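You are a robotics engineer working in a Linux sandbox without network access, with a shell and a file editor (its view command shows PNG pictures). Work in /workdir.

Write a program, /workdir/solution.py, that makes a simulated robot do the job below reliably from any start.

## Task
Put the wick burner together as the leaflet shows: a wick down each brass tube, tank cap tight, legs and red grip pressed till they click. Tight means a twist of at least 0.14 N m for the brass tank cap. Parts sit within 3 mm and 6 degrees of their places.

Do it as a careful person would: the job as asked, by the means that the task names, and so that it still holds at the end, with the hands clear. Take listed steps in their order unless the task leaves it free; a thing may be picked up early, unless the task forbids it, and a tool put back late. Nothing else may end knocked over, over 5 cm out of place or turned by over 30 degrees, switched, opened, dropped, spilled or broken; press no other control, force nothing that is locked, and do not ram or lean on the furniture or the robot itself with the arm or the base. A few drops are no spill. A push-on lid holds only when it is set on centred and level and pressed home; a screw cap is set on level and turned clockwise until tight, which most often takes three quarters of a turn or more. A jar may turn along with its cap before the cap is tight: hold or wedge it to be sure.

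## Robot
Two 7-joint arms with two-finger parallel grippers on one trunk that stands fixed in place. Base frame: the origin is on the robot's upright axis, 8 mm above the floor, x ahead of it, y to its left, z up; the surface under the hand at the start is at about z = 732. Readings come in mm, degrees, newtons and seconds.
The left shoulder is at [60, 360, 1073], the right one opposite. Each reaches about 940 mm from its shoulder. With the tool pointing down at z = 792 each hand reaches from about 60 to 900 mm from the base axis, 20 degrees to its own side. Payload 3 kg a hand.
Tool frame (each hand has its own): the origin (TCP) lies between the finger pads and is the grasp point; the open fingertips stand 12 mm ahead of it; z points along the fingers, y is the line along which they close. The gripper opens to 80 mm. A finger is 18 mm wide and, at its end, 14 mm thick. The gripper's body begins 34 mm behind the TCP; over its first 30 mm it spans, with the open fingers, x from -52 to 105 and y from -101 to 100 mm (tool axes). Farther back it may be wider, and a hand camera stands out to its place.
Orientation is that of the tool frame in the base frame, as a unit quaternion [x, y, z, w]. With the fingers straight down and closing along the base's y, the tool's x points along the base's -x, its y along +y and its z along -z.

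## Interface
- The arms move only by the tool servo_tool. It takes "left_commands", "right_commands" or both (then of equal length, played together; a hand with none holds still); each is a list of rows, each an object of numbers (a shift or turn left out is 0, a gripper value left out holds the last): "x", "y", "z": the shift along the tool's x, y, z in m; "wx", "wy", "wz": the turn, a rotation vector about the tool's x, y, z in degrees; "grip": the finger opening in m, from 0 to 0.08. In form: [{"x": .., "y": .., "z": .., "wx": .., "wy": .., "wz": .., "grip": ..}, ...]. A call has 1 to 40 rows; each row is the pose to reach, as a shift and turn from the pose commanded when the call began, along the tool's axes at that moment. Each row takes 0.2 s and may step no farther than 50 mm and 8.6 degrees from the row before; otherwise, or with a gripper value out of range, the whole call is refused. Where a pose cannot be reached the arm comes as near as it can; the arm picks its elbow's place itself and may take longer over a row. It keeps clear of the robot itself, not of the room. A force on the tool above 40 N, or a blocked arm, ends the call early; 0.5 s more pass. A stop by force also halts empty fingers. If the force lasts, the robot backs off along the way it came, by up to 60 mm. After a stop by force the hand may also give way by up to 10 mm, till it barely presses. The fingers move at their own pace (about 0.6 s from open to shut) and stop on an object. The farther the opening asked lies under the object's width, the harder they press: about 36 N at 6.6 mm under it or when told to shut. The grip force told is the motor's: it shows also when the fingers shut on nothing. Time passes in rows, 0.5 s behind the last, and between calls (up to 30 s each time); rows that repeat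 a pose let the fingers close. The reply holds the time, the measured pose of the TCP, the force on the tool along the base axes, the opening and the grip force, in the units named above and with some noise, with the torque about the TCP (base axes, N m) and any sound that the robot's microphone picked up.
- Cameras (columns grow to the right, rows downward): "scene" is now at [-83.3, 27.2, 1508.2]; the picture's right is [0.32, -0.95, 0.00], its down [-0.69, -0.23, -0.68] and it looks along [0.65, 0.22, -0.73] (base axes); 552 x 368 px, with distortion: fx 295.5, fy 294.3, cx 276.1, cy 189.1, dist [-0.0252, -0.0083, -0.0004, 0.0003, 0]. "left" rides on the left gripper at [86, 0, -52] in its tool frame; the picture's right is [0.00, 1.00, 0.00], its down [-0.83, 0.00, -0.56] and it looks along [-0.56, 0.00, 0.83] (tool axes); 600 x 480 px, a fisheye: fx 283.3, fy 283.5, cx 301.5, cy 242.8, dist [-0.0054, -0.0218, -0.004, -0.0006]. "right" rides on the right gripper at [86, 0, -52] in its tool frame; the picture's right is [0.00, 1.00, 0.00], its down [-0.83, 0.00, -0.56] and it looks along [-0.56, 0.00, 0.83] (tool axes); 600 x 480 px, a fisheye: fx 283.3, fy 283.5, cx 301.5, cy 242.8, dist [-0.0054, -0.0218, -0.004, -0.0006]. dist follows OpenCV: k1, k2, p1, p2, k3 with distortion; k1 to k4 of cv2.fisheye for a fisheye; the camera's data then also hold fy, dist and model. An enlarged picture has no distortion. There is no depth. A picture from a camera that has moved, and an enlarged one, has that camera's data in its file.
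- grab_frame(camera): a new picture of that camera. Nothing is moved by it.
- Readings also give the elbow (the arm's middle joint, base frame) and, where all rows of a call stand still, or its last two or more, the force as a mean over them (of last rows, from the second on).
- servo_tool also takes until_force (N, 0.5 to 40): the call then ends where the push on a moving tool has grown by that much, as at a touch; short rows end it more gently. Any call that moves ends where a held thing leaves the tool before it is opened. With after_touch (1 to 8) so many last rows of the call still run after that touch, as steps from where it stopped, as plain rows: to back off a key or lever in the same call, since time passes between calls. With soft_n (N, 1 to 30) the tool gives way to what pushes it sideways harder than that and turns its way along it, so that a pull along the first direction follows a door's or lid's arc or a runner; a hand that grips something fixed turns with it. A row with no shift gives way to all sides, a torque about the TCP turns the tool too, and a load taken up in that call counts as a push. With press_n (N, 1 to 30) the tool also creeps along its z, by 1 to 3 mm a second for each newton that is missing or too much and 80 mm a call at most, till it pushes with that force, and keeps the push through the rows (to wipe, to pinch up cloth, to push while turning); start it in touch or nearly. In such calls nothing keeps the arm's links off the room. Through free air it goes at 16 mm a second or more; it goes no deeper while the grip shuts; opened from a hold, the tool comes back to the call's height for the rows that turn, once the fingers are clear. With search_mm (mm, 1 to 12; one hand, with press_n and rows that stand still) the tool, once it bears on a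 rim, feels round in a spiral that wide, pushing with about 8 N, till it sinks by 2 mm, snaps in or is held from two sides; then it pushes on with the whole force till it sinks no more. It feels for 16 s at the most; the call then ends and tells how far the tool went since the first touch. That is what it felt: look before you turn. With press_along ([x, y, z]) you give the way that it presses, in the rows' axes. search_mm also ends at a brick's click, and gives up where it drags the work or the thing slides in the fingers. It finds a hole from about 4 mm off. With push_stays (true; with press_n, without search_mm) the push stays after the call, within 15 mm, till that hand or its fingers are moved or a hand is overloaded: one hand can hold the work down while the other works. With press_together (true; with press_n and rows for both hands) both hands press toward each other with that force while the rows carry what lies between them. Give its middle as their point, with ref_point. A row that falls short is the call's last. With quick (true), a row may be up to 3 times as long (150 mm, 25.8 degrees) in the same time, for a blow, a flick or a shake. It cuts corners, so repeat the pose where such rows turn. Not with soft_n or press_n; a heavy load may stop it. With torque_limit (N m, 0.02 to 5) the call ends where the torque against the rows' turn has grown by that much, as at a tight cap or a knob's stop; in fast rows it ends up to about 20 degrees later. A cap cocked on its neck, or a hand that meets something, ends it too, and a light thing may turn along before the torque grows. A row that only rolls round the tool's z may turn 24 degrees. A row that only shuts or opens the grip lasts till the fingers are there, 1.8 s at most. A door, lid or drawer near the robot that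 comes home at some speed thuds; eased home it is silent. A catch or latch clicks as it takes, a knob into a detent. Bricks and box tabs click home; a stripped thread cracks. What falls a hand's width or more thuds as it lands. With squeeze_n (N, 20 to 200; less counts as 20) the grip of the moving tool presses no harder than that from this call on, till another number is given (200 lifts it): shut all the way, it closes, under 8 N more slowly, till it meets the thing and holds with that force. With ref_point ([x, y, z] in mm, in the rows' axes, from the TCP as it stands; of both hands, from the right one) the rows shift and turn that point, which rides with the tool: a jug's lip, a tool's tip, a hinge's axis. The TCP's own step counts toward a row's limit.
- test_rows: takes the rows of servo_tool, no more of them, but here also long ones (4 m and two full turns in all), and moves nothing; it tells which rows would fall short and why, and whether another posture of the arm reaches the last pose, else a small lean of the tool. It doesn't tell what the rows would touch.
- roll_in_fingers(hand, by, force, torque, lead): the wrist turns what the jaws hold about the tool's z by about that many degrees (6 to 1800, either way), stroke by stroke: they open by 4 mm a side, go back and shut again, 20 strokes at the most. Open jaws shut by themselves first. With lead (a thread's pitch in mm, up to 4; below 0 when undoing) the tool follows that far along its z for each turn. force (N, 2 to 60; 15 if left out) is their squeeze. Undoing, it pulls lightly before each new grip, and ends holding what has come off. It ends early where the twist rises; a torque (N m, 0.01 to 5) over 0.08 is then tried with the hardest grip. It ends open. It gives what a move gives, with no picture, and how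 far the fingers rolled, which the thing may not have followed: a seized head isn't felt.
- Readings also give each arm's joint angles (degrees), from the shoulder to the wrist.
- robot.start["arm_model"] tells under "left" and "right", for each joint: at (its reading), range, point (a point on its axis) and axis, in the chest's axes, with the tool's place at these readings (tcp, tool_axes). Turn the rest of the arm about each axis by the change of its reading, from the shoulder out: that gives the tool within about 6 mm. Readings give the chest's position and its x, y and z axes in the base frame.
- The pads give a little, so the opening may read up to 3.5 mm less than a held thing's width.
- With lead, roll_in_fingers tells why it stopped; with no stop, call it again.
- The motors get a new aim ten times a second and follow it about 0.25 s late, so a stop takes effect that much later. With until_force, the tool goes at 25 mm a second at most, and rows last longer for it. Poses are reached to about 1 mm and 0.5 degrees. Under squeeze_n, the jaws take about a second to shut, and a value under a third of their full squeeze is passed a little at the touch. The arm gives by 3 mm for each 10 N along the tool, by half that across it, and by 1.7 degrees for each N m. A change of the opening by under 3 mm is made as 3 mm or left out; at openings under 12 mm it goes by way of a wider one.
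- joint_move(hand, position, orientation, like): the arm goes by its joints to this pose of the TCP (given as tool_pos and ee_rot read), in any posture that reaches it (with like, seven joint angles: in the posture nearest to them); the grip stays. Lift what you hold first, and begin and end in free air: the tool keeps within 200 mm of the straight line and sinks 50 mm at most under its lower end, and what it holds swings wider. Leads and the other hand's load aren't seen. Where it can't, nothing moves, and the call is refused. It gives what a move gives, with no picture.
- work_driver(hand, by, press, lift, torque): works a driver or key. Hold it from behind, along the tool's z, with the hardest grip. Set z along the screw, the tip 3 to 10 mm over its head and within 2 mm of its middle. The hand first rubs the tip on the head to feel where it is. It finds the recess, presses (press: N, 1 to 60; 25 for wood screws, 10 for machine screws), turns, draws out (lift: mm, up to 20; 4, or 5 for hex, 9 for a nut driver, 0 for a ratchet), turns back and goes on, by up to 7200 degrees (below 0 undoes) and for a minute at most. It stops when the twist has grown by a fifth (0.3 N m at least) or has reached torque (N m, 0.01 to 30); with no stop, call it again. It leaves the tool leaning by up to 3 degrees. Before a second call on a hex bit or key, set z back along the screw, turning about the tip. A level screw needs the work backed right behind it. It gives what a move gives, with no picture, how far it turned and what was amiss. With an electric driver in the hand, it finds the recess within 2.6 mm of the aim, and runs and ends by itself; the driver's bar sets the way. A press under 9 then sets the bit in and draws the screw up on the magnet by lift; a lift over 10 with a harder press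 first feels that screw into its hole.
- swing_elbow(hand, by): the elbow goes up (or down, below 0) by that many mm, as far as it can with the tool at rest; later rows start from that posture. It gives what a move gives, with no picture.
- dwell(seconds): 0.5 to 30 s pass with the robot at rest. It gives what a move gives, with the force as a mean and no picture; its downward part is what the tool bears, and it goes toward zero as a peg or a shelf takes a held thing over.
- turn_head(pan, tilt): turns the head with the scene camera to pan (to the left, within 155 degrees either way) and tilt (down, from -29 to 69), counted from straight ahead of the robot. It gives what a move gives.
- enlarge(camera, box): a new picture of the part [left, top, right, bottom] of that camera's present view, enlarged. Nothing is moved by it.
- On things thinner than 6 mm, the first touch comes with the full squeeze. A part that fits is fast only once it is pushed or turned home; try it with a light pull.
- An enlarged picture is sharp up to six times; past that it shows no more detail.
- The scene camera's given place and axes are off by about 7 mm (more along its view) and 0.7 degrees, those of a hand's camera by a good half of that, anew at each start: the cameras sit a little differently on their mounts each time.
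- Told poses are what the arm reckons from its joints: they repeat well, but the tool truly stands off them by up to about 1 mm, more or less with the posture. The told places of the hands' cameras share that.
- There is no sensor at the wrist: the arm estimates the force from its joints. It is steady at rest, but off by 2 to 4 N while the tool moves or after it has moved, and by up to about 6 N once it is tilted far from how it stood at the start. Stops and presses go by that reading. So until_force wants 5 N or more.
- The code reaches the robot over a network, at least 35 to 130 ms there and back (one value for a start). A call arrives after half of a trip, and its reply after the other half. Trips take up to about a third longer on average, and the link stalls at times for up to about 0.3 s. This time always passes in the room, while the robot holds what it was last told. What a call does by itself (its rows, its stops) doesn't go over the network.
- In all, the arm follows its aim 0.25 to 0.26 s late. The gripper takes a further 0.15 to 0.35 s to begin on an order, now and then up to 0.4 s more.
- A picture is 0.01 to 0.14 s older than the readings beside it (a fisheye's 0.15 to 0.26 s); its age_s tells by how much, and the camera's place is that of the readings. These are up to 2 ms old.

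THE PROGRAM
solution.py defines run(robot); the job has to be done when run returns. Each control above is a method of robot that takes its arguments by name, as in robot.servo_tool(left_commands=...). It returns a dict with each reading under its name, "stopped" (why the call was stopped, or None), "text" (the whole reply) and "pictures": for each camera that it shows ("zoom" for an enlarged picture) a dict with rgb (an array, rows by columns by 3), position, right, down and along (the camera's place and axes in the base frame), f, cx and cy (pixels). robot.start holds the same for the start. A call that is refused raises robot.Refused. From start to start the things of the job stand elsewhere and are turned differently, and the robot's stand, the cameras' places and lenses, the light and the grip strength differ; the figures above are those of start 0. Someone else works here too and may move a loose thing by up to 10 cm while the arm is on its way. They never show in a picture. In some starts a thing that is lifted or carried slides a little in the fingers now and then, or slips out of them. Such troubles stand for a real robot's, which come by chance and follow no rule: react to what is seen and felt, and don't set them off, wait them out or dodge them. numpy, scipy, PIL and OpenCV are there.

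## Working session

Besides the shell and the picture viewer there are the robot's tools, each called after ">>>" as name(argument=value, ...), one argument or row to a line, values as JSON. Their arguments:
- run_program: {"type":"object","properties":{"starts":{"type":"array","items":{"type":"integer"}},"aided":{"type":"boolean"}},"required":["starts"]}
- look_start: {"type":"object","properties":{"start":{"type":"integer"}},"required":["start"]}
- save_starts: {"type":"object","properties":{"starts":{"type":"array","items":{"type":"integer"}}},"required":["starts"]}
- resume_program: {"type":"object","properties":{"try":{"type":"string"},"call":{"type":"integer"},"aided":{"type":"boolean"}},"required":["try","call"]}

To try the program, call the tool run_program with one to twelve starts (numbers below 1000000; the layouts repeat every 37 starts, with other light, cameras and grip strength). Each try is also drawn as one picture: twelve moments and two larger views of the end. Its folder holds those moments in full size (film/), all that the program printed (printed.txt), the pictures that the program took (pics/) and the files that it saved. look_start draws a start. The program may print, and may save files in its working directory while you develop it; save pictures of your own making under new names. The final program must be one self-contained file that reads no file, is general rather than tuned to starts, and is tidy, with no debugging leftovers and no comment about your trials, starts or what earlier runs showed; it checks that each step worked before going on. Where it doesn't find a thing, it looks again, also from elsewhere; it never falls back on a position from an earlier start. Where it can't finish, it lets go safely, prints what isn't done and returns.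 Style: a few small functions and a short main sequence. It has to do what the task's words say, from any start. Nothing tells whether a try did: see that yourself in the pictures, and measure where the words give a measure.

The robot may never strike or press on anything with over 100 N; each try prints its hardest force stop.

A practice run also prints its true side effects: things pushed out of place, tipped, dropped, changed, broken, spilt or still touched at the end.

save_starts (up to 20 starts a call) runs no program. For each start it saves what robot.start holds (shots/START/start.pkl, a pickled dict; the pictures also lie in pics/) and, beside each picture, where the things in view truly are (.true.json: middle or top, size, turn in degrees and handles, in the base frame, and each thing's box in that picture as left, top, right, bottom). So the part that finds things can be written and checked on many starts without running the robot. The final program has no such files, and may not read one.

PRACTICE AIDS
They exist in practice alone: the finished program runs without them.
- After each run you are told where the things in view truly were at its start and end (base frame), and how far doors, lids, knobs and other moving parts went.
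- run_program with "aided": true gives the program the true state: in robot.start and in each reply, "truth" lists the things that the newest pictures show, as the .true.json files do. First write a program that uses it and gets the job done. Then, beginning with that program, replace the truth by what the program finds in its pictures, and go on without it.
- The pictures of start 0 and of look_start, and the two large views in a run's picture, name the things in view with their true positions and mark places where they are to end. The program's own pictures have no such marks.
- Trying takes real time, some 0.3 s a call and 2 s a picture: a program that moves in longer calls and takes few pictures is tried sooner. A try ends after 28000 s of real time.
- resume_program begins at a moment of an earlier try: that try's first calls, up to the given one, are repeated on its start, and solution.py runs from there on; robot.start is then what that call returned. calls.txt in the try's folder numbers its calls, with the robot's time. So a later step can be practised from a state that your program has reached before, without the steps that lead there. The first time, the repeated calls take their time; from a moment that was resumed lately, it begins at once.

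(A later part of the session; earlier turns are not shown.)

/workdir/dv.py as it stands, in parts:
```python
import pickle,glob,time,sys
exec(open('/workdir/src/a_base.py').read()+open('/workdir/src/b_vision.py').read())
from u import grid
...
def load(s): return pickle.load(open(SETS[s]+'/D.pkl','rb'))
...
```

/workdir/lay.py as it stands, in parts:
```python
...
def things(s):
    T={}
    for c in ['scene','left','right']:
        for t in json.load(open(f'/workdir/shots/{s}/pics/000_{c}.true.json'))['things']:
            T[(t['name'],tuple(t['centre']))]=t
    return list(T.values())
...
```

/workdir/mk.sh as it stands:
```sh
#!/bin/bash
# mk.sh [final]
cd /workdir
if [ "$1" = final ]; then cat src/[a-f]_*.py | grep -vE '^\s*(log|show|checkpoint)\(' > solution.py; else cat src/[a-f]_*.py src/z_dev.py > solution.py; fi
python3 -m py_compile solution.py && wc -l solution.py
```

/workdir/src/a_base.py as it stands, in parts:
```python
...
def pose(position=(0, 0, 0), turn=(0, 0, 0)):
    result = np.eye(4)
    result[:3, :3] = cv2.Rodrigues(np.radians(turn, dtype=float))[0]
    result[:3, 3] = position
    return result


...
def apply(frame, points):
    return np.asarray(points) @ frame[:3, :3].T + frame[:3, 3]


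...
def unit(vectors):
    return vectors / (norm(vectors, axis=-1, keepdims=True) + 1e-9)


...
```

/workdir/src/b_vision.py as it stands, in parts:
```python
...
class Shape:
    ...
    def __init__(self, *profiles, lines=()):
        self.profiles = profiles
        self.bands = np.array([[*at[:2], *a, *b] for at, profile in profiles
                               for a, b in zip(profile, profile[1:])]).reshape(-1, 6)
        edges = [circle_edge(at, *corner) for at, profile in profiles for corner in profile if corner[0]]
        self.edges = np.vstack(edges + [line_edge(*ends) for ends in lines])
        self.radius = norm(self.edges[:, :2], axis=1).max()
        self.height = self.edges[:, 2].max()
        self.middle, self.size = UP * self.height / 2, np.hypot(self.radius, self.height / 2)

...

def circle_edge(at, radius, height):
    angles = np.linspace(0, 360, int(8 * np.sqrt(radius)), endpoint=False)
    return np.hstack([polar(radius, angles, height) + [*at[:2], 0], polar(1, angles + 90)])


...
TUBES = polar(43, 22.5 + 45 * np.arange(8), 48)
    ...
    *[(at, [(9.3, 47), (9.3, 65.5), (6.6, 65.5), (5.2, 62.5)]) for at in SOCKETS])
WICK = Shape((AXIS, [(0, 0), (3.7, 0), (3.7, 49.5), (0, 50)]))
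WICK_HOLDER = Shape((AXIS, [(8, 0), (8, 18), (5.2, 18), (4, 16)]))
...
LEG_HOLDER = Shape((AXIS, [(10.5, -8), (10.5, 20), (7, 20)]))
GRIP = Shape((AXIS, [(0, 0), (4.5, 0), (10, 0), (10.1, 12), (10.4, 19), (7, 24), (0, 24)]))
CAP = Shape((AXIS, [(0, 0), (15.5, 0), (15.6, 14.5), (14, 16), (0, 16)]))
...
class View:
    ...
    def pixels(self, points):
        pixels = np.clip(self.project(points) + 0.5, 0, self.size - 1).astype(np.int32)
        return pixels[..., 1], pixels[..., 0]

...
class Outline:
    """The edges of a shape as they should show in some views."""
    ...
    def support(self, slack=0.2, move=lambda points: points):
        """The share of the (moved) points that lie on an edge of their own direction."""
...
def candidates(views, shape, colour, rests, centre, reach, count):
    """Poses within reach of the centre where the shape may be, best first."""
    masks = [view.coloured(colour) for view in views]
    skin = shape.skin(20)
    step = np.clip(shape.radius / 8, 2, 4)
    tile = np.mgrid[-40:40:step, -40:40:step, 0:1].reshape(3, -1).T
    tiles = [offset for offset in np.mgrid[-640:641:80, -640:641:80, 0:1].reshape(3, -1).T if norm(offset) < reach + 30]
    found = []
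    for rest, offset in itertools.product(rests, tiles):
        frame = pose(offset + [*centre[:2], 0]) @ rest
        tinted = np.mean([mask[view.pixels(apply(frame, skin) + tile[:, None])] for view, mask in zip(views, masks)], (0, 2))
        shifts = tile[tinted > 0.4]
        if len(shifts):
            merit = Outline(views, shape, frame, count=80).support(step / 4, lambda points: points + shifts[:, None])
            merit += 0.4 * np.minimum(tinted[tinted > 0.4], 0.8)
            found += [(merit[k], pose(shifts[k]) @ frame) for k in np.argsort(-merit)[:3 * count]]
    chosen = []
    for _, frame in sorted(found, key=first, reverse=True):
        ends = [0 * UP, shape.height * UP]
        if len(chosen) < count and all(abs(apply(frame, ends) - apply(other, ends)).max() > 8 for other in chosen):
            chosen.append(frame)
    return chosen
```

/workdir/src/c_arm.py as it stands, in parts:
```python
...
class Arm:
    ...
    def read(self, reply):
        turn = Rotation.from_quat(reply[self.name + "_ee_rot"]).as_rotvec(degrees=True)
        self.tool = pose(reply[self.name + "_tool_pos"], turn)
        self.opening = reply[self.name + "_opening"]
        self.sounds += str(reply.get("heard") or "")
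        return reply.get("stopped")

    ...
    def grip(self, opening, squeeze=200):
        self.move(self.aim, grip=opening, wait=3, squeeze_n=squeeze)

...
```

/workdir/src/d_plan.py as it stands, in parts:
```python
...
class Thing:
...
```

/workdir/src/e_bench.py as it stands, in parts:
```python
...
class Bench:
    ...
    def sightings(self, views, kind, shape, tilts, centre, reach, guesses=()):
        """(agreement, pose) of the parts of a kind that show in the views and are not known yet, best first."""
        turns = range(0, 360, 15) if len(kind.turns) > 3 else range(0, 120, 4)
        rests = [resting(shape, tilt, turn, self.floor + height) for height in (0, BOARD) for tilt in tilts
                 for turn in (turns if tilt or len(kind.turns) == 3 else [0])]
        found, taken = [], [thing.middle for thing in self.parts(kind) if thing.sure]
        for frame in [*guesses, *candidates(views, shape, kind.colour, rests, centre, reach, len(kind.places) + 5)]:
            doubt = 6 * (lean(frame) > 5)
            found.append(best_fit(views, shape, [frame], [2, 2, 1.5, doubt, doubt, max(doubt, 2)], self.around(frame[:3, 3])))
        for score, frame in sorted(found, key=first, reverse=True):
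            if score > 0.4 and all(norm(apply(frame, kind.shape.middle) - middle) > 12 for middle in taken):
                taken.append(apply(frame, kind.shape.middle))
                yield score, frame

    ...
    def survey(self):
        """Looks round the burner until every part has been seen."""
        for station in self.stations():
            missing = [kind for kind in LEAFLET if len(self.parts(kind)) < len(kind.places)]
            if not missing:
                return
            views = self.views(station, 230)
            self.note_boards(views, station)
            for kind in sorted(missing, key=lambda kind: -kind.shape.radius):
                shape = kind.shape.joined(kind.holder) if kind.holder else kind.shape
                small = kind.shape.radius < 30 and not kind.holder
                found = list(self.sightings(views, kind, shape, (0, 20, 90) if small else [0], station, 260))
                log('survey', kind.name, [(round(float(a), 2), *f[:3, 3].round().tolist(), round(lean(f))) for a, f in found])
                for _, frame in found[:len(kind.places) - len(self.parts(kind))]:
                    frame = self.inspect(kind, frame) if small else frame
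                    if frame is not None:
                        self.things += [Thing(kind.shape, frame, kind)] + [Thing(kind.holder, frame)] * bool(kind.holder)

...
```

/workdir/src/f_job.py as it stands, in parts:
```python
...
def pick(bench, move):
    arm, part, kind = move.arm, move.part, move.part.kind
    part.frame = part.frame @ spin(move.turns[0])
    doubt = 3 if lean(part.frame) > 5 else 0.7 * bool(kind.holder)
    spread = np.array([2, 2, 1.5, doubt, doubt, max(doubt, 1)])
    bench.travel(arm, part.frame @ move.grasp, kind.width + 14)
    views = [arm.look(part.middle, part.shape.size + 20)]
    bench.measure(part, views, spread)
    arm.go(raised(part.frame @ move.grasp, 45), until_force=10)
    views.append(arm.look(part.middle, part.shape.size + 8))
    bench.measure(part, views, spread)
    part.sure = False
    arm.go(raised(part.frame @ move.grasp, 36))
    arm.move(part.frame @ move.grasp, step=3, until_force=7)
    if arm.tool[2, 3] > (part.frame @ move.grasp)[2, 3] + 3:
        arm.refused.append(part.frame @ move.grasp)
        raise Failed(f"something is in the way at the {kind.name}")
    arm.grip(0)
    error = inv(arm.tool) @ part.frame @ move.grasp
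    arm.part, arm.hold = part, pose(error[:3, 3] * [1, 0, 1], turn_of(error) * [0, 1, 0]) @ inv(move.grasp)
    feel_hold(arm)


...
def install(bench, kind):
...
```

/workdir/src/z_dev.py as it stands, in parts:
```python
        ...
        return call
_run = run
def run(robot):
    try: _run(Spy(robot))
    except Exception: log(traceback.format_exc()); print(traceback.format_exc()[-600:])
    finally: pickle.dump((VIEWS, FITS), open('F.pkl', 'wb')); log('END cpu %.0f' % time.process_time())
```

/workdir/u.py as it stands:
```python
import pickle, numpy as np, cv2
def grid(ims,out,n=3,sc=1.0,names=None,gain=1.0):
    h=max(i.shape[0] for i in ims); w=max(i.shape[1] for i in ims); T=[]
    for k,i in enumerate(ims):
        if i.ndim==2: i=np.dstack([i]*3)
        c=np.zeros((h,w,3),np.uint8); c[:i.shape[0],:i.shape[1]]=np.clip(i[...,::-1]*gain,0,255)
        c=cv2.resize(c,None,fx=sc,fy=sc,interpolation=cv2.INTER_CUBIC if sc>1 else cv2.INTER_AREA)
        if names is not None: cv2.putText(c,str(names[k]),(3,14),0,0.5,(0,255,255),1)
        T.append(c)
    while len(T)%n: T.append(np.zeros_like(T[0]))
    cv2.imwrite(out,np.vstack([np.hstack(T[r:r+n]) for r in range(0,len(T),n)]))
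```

```bash
cd /workdir && grep 'survey wick' runs/013_start7/log.txt; cat > sh.py <<'EOF'
import sys,glob,cv2,numpy as np
from u import grid
# sh.py RUN ncols scale items ; item: oNNN overlay number or pNNN picture call number
run=glob.glob('/workdir/runs/'+sys.argv[1])[-1]; ims=[];N=[]
for a in sys.argv[4:]:
    r=run
    if ':' in a: r,a=a.split(':'); r=sorted(glob.glob('/workdir/runs/*start'+r))[-1]
    f=glob.glob(f'{r}/o{int(a[1:]):03d}_*' if a[0]=='o' else f'{r}/pics/{int(a[1:]):03d}_*.png')[0]; im=cv2.imread(f)[...,::-1]
    for x in (range(0,im.shape[1],600) if a[0]=='o' else [0]): ims.append(im[:,x:x+600]); N.append(r.split('start')[1]+' '+f.split('/')[-1])
grid(ims,'/workdir/v/a.png',int(sys.argv[2]),float(sys.argv[3]),N)
EOF
python3 sh.py 013_start7 3 1 p17 p19 o7 o8 o10 o13 o16; head -12 runs/013_start7/calls.txt | cut -c1-150
```

```text
[23 89s] survey wick [(0.67, 631.0, 429.0, 757.0, 0), (0.67, 721.0, 422.0, 757.0, 0), (0.66, 661.0, 427.0, 758.0, 0), (0.65, 602.0, 432.0, 758.0, 0), (0.65, 750.0, 419.0, 758.0, 0), (0.64, 691.0, 424.0, 758.0, 0), (0.64, 780.0, 417.0, 757.0, 0), (0.57, 604.0, 436.0, 746.0, 0), (0.53, 810.0, 415.0, 756.0, 0), (0.53, 727.0, 424.0, 744.0, 0), (0.53, 696.0, 427.0, 743.0, 0)]
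1 2.8 s servo_tool
2 2.8 s enlarge
3 3.0 s enlarge
4 6.5 s servo_tool
5 6.5 s enlarge
6 6.7 s enlarge
7 7.9 s servo_tool
8 8.9 s servo_tool
9 10.0 s turn_head
10 10.0 s grab_frame
11 13.5 s servo_tool
12 13.6 s enlargeTraceback (most recent call last):
  File "/workdir/sh.py", line 8, in <module>
    f=glob.glob(f'{r}/o{int(a[1:]):03d}_*' if a[0]=='o' else f'{r}/pics/{int(a[1:]):03d}_*.png')[0]; im=cv2.imread(f)[...,::-1]
      ~~~~~~~~~~~~~~~~~~~~~~~~~~~~~~~~~~~~~~~~~~~~~~~~~~~~~~~~~~~~~~~~~~~~~~~~~~~~~~~~~~~~~~~~~~^^^
IndexError: list index out of range
```

View /workdir/v/a.png

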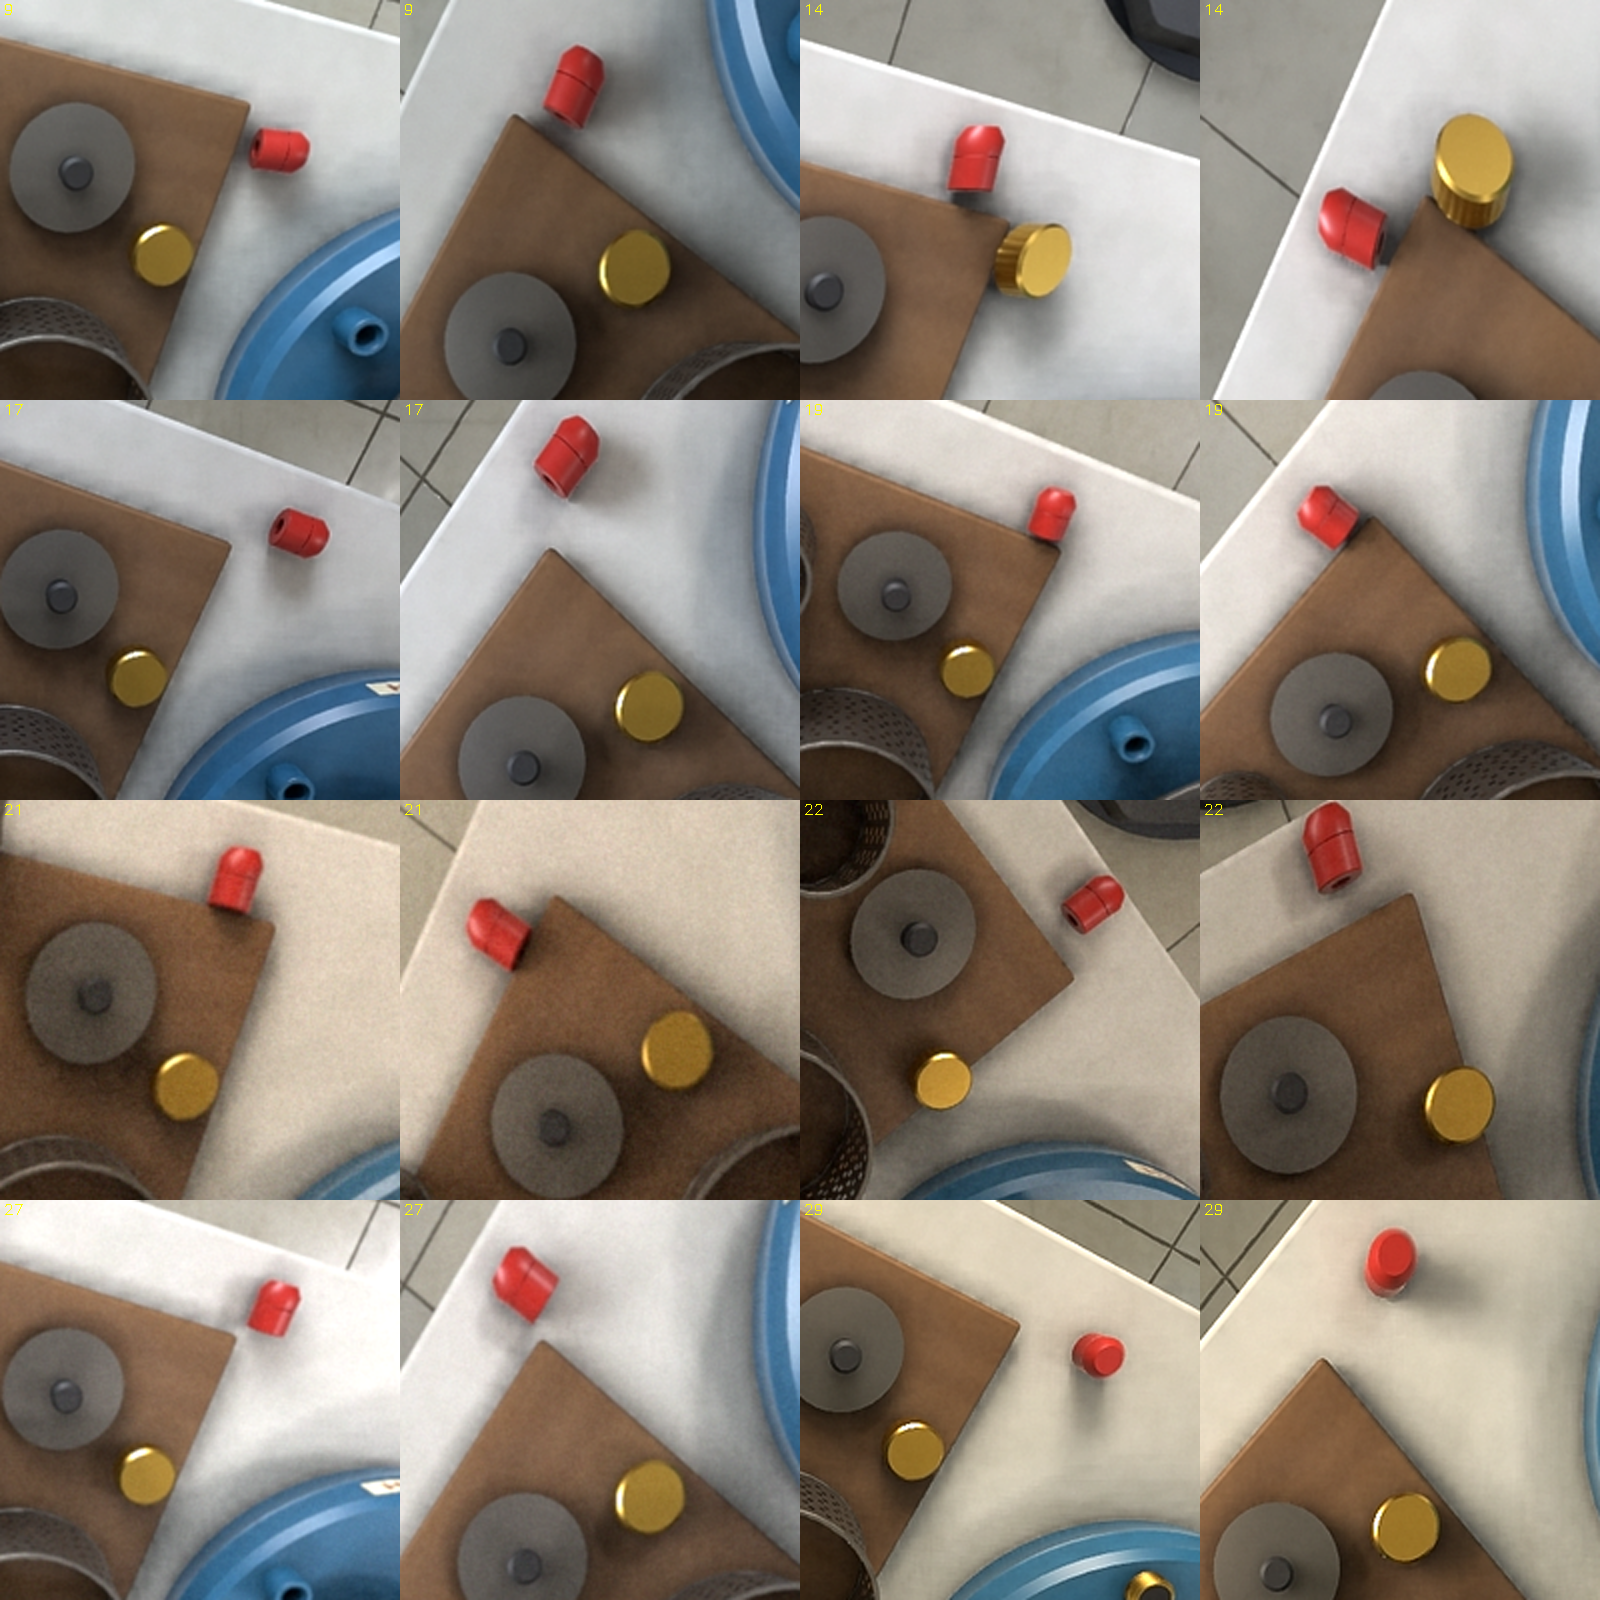

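```bash
cd /workdir && rm v/a.png; ls runs/013_start7 | head -20; ls runs/013_start7 | wc -l; ls runs/013_start7/pics/*.png | wc -l;  ls runs/013_start7/pics/*.png | head -14 | xargs -n1 basename | tr '\n' ' '; tail -3 runs/013_start7/calls.txt; du -sh runs/013_start7; df -h . | tail -1
```

```text
F.pkl
calls.txt
film
film.png
log.txt
o001_burner.jpg
o002_inspect.jpg
o003_inspect.jpg
o004_inspect.jpg
o005_inspect.jpg
o006_measure.jpg
o007_measure.jpg
o008_hold-slid.jpg
o009_measure.jpg
o010_hold.jpg
o011_measure.jpg
o012_measure.jpg
o013_measure.jpg
o014_measure.jpg
o015_measure.jpg
77
81
000_left.png 000_right.png 000_scene.png 002_zoom.png 003_zoom.png 006_zoom.png 007_zoom.png 011_scene.png 013_zoom.png 016_zoom.png 020_zoom.png 023_zoom.png 026_zoom.png 028_zoom.png 233 463.6 s servo_tool
234 466.8 s servo_tool
235 467.8 s servo_tool
43M	runs/013_start7
/dev/vda        252G  2.3G   79G   3% /
```

```bash
cd /workdir && sed -i "s|f=glob.glob(f'{r}/o{int(a\[1:\]):03d}_\*' if a\[0\]=='o' else f'{r}/pics/{int(a\[1:\]):03d}_\*.png')\[0\]|f=glob.glob(f'{r}/o{int(a[1:]):03d}_*')[0] if a[0]=='o' else picfiles(r)[int(a[1:])]|; s/from u import grid/from u import */" sh.py && cat >> u.py <<'EOF'
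def picfiles(run):
    import glob
    V=pickle.load(open(run+'/F.pkl','rb'))[0]
    F=sorted((f for f in glob.glob(run+'/pics/*.png') if 'zoom' in f or ('scene' in f and '/000_' not in f)),key=lambda f:int(f.split('/')[-1].split('_')[0]))
    return dict(zip(sorted(V)[::-1],F[::-1]))
EOF
python3 sh.py 013_start7 3 .8 p19 o7 o8 o10 o16
```

```text
(no output)
```

View /workdir/v/a.png

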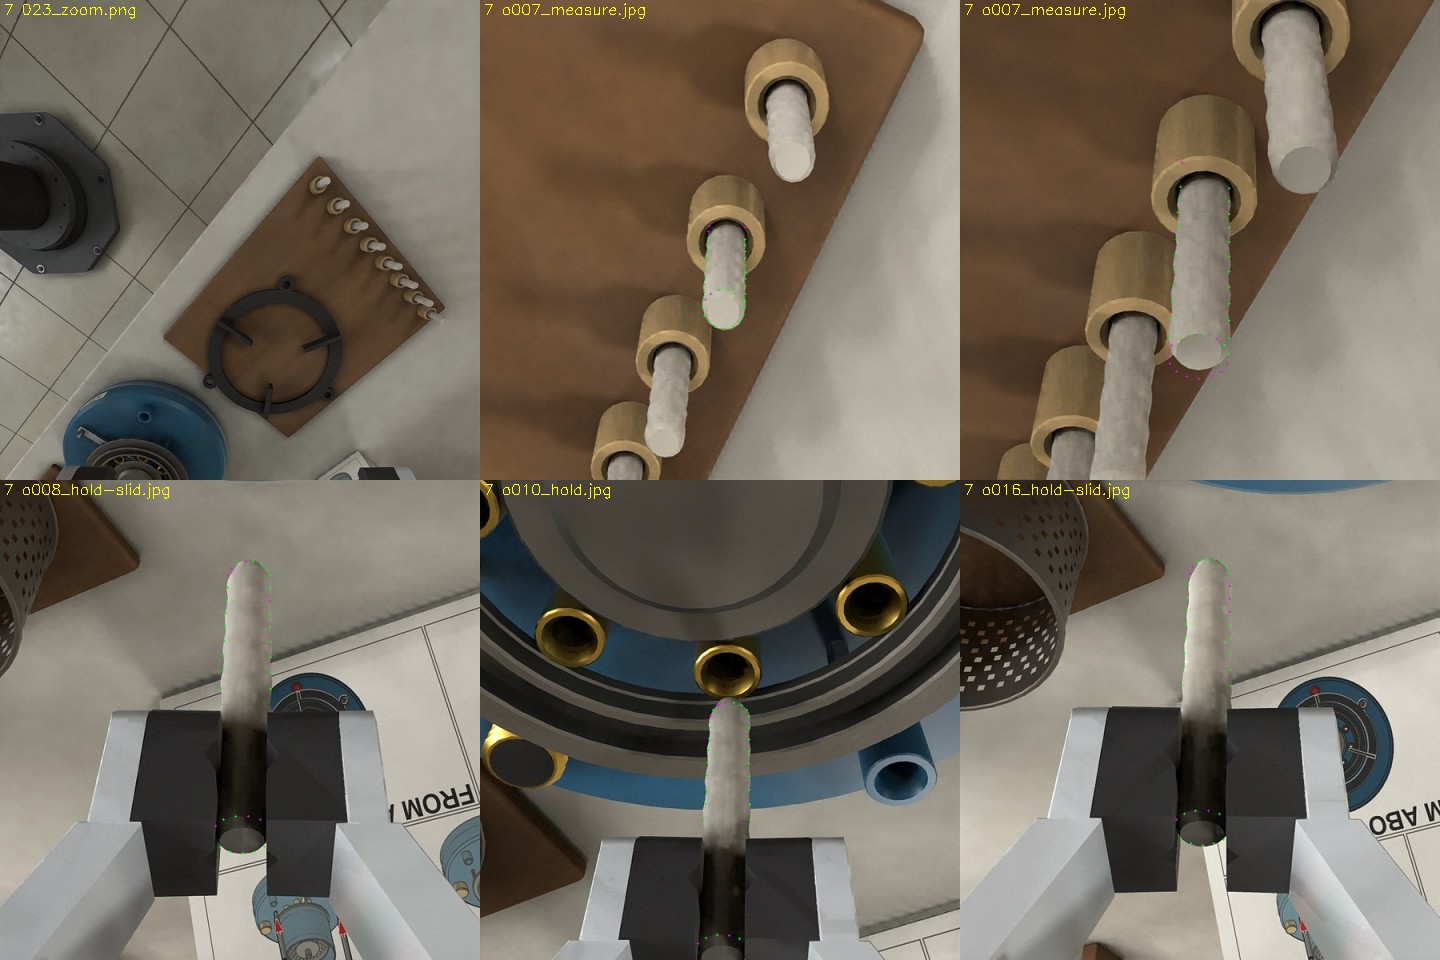

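```bash
cd /workdir && cat > ed.py <<'EOF'
def ed(p,*pairs):
    p='/workdir/src/'+p+'.py'; s=open(p).read()
    for a,b in zip(pairs[::2],pairs[1::2]):
        assert s.count(a)==1,(s.count(a),a); s=s.replace(a,b)
    open(p,'w').write(s)
EOF
python3 - <<'EOF'
from ed import ed
ed('b_vision',"""        edges = [circle_edge(at, *corner) for at, profile in profiles for corner in profile if corner[0]]
""","""        edges = [circle_edge(at, *corner) for at, profile in profiles for corner in sharp_corners(profile) if corner[0]]
""","""def circle_edge(""","""def sharp_corners(profile):
    runs = unit(np.diff(profile, axis=0))
    return np.array(profile)[np.r_[True, (runs[1:] * runs[:-1]).sum(1) < 0.9, True]]


def circle_edge(""",
"[(0, 0), (3.7, 0), (3.7, 49.5), (0, 50)]","[(0, 0), (2.8, 0), (3.6, 2.5), (3.6, 47.5), (2.8, 50), (0, 50)]",
"[(0, 0), (4.5, 0), (10, 0), (10.1, 12), (10.4, 19), (7, 24), (0, 24)]","[(0, 12), (4, 0), (10, 0), (10, 12), (10.3, 12.1), (10.3, 19), (7, 24), (0, 24)]",
"""    for rest, offset in itertools.product(rests, tiles):
        frame = pose(offset + [*centre[:2], 0]) @ rest
        tinted = np.mean([mask[view.pixels(apply(frame, skin) + tile[:, None])] for view, mask in zip(views, masks)], (0, 2))
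        shifts = tile[tinted > 0.4]
        if len(shifts):
            merit = Outline(views, shape, frame, count=80).support(step / 4, lambda points: points + shifts[:, None])
            merit += 0.4 * np.minimum(tinted[tinted > 0.4], 0.8)
            found += [(merit[k], pose(shifts[k]) @ frame) for k in np.argsort(-merit)[:3 * count]]
""","""    for offset in tiles:
        for rest in rests:
            frame = pose(offset + [*centre[:2], 0]) @ rest
            tinted = np.mean([mask[view.pixels(apply(frame, skin) + tile[:, None])] for view, mask in zip(views, masks)], (0, 2))
            shifts = tile[tinted > 0.4]
            if len(shifts):
                merit = Outline(views, shape, frame, count=80).support(step / 4, lambda points: points + shifts[:, None])
                merit += 0.4 * np.minimum(tinted[tinted > 0.4], 0.8)
                found += [(merit[k], pose(shifts[k]) @ frame) for k in np.argsort(-merit)[:3 * count]]
            elif tinted.max() < 0.15:
                break
""",
"""        if len(chosen) < count and all(""","""        if len(chosen) == count:
            break
        if all(""")
ed('e_bench',"norm(apply(frame, kind.shape.middle) - middle) > 12","norm((apply(frame, kind.shape.middle) - middle)[:2]) > 15",
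"self.things += [Thing(kind.shape, frame, kind)] + [Thing(kind.holder, frame)] * bool(kind.holder)","self.things.append(Thing(shape, frame, kind))")
ed('f_job',"""    arm.grip(0)
""","""    arm.grip(0)
    if part.shape is not kind.shape:
        part.shape = kind.shape
        bench.things.append(Thing(kind.holder, part.frame))
""")
ed('z_dev',"_run = run\n","_run = run\nWICKS = 1\n_install = install\ndef install(bench, kind):\n    if kind.name == 'wick': kind.places = TUBES[:WICKS]\n    _install(bench, kind)\n")
EOF
./mk.sh
```

```text
1034 solution.py
```

>>> run_program(
  starts=[7,21,0],
)

```text
start 7: the program ran to its end; ended at 779 s after 370 calls; force stops 0; side effects: none; picture: runs/014_start7/film.png
truly, at the start (base frame, mm): wick burner tank middle [645.0, -5.0, 789.0], turned -93.0 degrees; cotton wick middle [602.0, 432.0, 780.0], turned -5.0 degrees; cotton wick middle [632.0, 430.0, 780.0], turned -5.0 degrees; cotton wick middle [662.0, 427.0, 780.0], turned -5.0 degrees; cotton wick middle [692.0, 424.0, 780.0], turned -5.0 degrees; cotton wick middle [722.0, 422.0, 780.0], turned -5.0 degrees; cotton wick middle [752.0, 419.0, 780.0], turned -5.0 degrees; cotton wick middle [782.0, 417.0, 780.0], turned -5.0 degrees; cotton wick middle [812.0, 414.0, 780.0], turned -5.0 degrees; small pierced sleeve middle [493.0, -337.0, 783.0], turned -112.0 degrees; large pierced sleeve middle [701.0, -221.0, 787.0], turned 175.0 degrees; burner jacket middle [715.0, -386.0, 799.0], turned 8.0 degrees; flame spreader middle [575.0, -225.0, 768.0], turned 175.0 degrees; pan ring middle [708.0, 243.0, 767.0], turned -89.0 degrees; burner leg middle [529.0, -411.0, 832.0], turned 175.0 degrees; burner leg middle [578.0, -416.0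, 832.0], turned 175.0 degrees
truly, at the end (base frame, mm): wick burner tank middle [573.0, 43.0, 789.0], turned -92.0 degrees; cotton wick middle [588.0, 2.0, 818.0], turned -83.0 degrees; cotton wick middle [633.0, 431.0, 780.0], turned -5.0 degrees; cotton wick middle [663.0, 428.0, 780.0], turned -5.0 degrees; cotton wick middle [693.0, 425.0, 780.0], turned -5.0 degrees; cotton wick middle [723.0, 423.0, 780.0], turned -5.0 degrees; cotton wick middle [753.0, 420.0, 780.0], turned -5.0 degrees; cotton wick middle [782.0, 417.0, 780.0], turned -5.0 degrees; cotton wick middle [812.0, 414.0, 780.0], turned -5.0 degrees; small pierced sleeve middle [573.0, 41.0, 857.0], turned -92.0 degrees; large pierced sleeve middle [569.0, 40.0, 860.0], turned 178.0 degrees; burner jacket middle [560.0, 42.0, 872.0], turned 44.0 degrees; flame spreader middle [575.0, 41.0, 895.0], turned 158.0 degrees; pan ring middle [708.0, 244.0, 767.0], turned -89.0 degrees; burner leg middle [673.0, 38.0, 863.0], turned -128.0 degrees; burner leg middle [578.0, -416.0, 832.0], turned 175.0 degrees
223 SETBACK the flame spreader does not sit right
339 SETBACK the leg does not sit right
354 SETBACK stopped in row 3 (left hand): the held thing left the tool; the commanded pose is now the measured one
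368 SETBACK stopped in row 4 (left hand): the held thing left the tool; the commanded pose is now the measured one
Stopped: stopped in row 4 (left hand): the held thing left the tool; the commanded pose is now the measured one. Not done: leg, pan ring.

start 21: the program ran to its end; ended at 1083 s after 375 calls; force stops 0; side effects: none; picture: runs/014_start21/film.png
truly, at the start (base frame, mm): wick burner tank middle [731.0, -300.0, 781.0], turned -89.0 degrees; cotton wick middle [562.0, 104.0, 772.0], turned 1.0 degrees; cotton wick middle [592.0, 104.0, 772.0], turned 1.0 degrees; cotton wick middle [622.0, 105.0, 772.0], turned 1.0 degrees; cotton wick middle [652.0, 105.0, 772.0], turned 1.0 degrees; cotton wick middle [682.0, 106.0, 772.0], turned 1.0 degrees; cotton wick middle [712.0, 106.0, 772.0], turned 1.0 degrees; cotton wick middle [742.0, 106.0, 772.0], turned 1.0 degrees; cotton wick middle [772.0, 107.0, 772.0], turned 1.0 degrees; small pierced sleeve middle [542.0, -640.0, 776.0], turned 172.0 degrees; large pierced sleeve middle [727.0, -536.0, 779.0], turned -179.0 degrees; burner jacket middle [727.0, -686.0, 791.0], turned -179.0 degrees; flame spreader middle [602.0, -553.0, 760.0], turned -179.0 degrees; pan ring middle [618.0, -51.0, 759.0], turned -82.0 degrees; burner leg middle [575.0, -743.0, 824.0], turned -179.0 degrees; burner leg middle [625.0, -743.0, 824.0], turned -179.0 degrees
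truly, at the end (base frame, mm): wick burner tank middle [669.0, -254.0, 789.0], turned -72.0 degrees; cotton wick middle [561.0, 104.0, 772.0], turned 1.0 degrees; cotton wick middle [698.0, -289.0, 815.0], turned -24.0 degrees; cotton wick middle [621.0, 105.0, 772.0], turned 1.0 degrees; cotton wick middle [651.0, 106.0, 772.0], turned 1.0 degrees; cotton wick middle [681.0, 106.0, 772.0], turned 1.0 degrees; cotton wick middle [710.0, 107.0, 772.0], turned 1.0 degrees; cotton wick middle [740.0, 107.0, 772.0], turned 1.0 degrees; cotton wick middle [770.0, 108.0, 772.0], turned 1.0 degrees; small pierced sleeve middle [674.0, -276.0, 860.0], turned 140.0 degrees; large pierced sleeve middle [669.0, -259.0, 856.0], turned -113.0 degrees; burner jacket middle [665.0, -259.0, 872.0], turned -135.0 degrees; flame spreader middle [678.0, -286.0, 897.0], turned 138.0 degrees; pan ring middle [617.0, -51.0, 759.0], turned -82.0 degrees; burner leg middle [596.0, -192.0, 869.0], turned -165.0 degrees; burner leg middle [625.0, -742.0, 824.0], turned -179.0 degrees
287 SETBACK the leg does not sit right
301 SETBACK stopped in row 4 (right hand): the held thing left the tool; the commanded pose is now the measured one
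373 SETBACK the leg is not to be seen
Stopped: the leg is not to be seen. Not done: leg, pan ring.

start 0: the program ran to its end; ended at 212 s after 104 calls; force stops 0; side effects: none; picture: runs/014_start0/film.png
truly, at the start (base frame, mm): wick burner tank middle [593.0, 255.0, 776.0], turned -50.0 degrees; cotton wick middle [282.0, 533.0, 767.0], turned 37.0 degrees; cotton wick middle [306.0, 552.0, 767.0], turned 37.0 degrees; cotton wick middle [329.0, 570.0, 767.0], turned 37.0 degrees; cotton wick middle [353.0, 588.0, 767.0], turned 37.0 degrees; cotton wick middle [377.0, 606.0, 767.0], turned 37.0 degrees; cotton wick middle [401.0, 624.0, 767.0], turned 37.0 degrees; cotton wick middle [425.0, 643.0, 767.0], turned 37.0 degrees; cotton wick middle [449.0, 661.0, 767.0], turned 37.0 degrees; small pierced sleeve middle [754.0, -27.0, 774.0], turned -143.0 degrees; large pierced sleeve middle [794.0, 117.0, 774.0], turned -143.0 degrees; burner jacket middle [894.0, -9.0, 786.0], turned -153.0 degrees; flame spreader middle [704.0, 29.0, 755.0], turned -143.0 degrees; pan ring middle [462.0, 496.0, 754.0], turned -65.0 degrees; burner leg middle [796.0, -140.0, 819.0], turned -143.0 degrees; burner leg middle [835.0, -110.0, 819.0], turned -143.0 degrees
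truly, at the end (base frame, mm): wick burner tank middle [593.0, 255.0, 776.0], turned -51.0 degrees; cotton wick middle [282.0, 533.0, 767.0], turned 37.0 degrees; cotton wick middle [630.0, 235.0, 805.0], turned -8.0 degrees; cotton wick middle [329.0, 570.0, 767.0], turned 37.0 degrees; cotton wick middle [353.0, 588.0, 767.0], turned 37.0 degrees; cotton wick middle [377.0, 606.0, 767.0], turned 37.0 degrees; cotton wick middle [401.0, 624.0, 767.0], turned 37.0 degrees; cotton wick middle [425.0, 643.0, 767.0], turned 37.0 degrees; cotton wick middle [449.0, 661.0, 767.0], turned 37.0 degrees; small pierced sleeve middle [754.0, -27.0, 774.0], turned -143.0 degrees; large pierced sleeve middle [794.0, 117.0, 774.0], turned -143.0 degrees; burner jacket middle [894.0, -9.0, 786.0], turned -153.0 degrees; flame spreader middle [704.0, 29.0, 755.0], turned -143.0 degrees; pan ring middle [462.0, 496.0, 754.0], turned -65.0 degrees; burner leg middle [796.0, -140.0, 819.0], turned -143.0 degrees; burner leg middle [835.0, -110.0, 819.0], turned -143.0 degrees
101 SETBACK no way to bring the tank cap to its place
101 SETBACK no way to bring the tank cap to its place
101 SETBACK no way to bring the tank cap to its place
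Stopped: no way to bring the tank cap to its place. Not done: tank cap, small sleeve, flame spreader, large sleeve, jacket, leg, pan ring.
```

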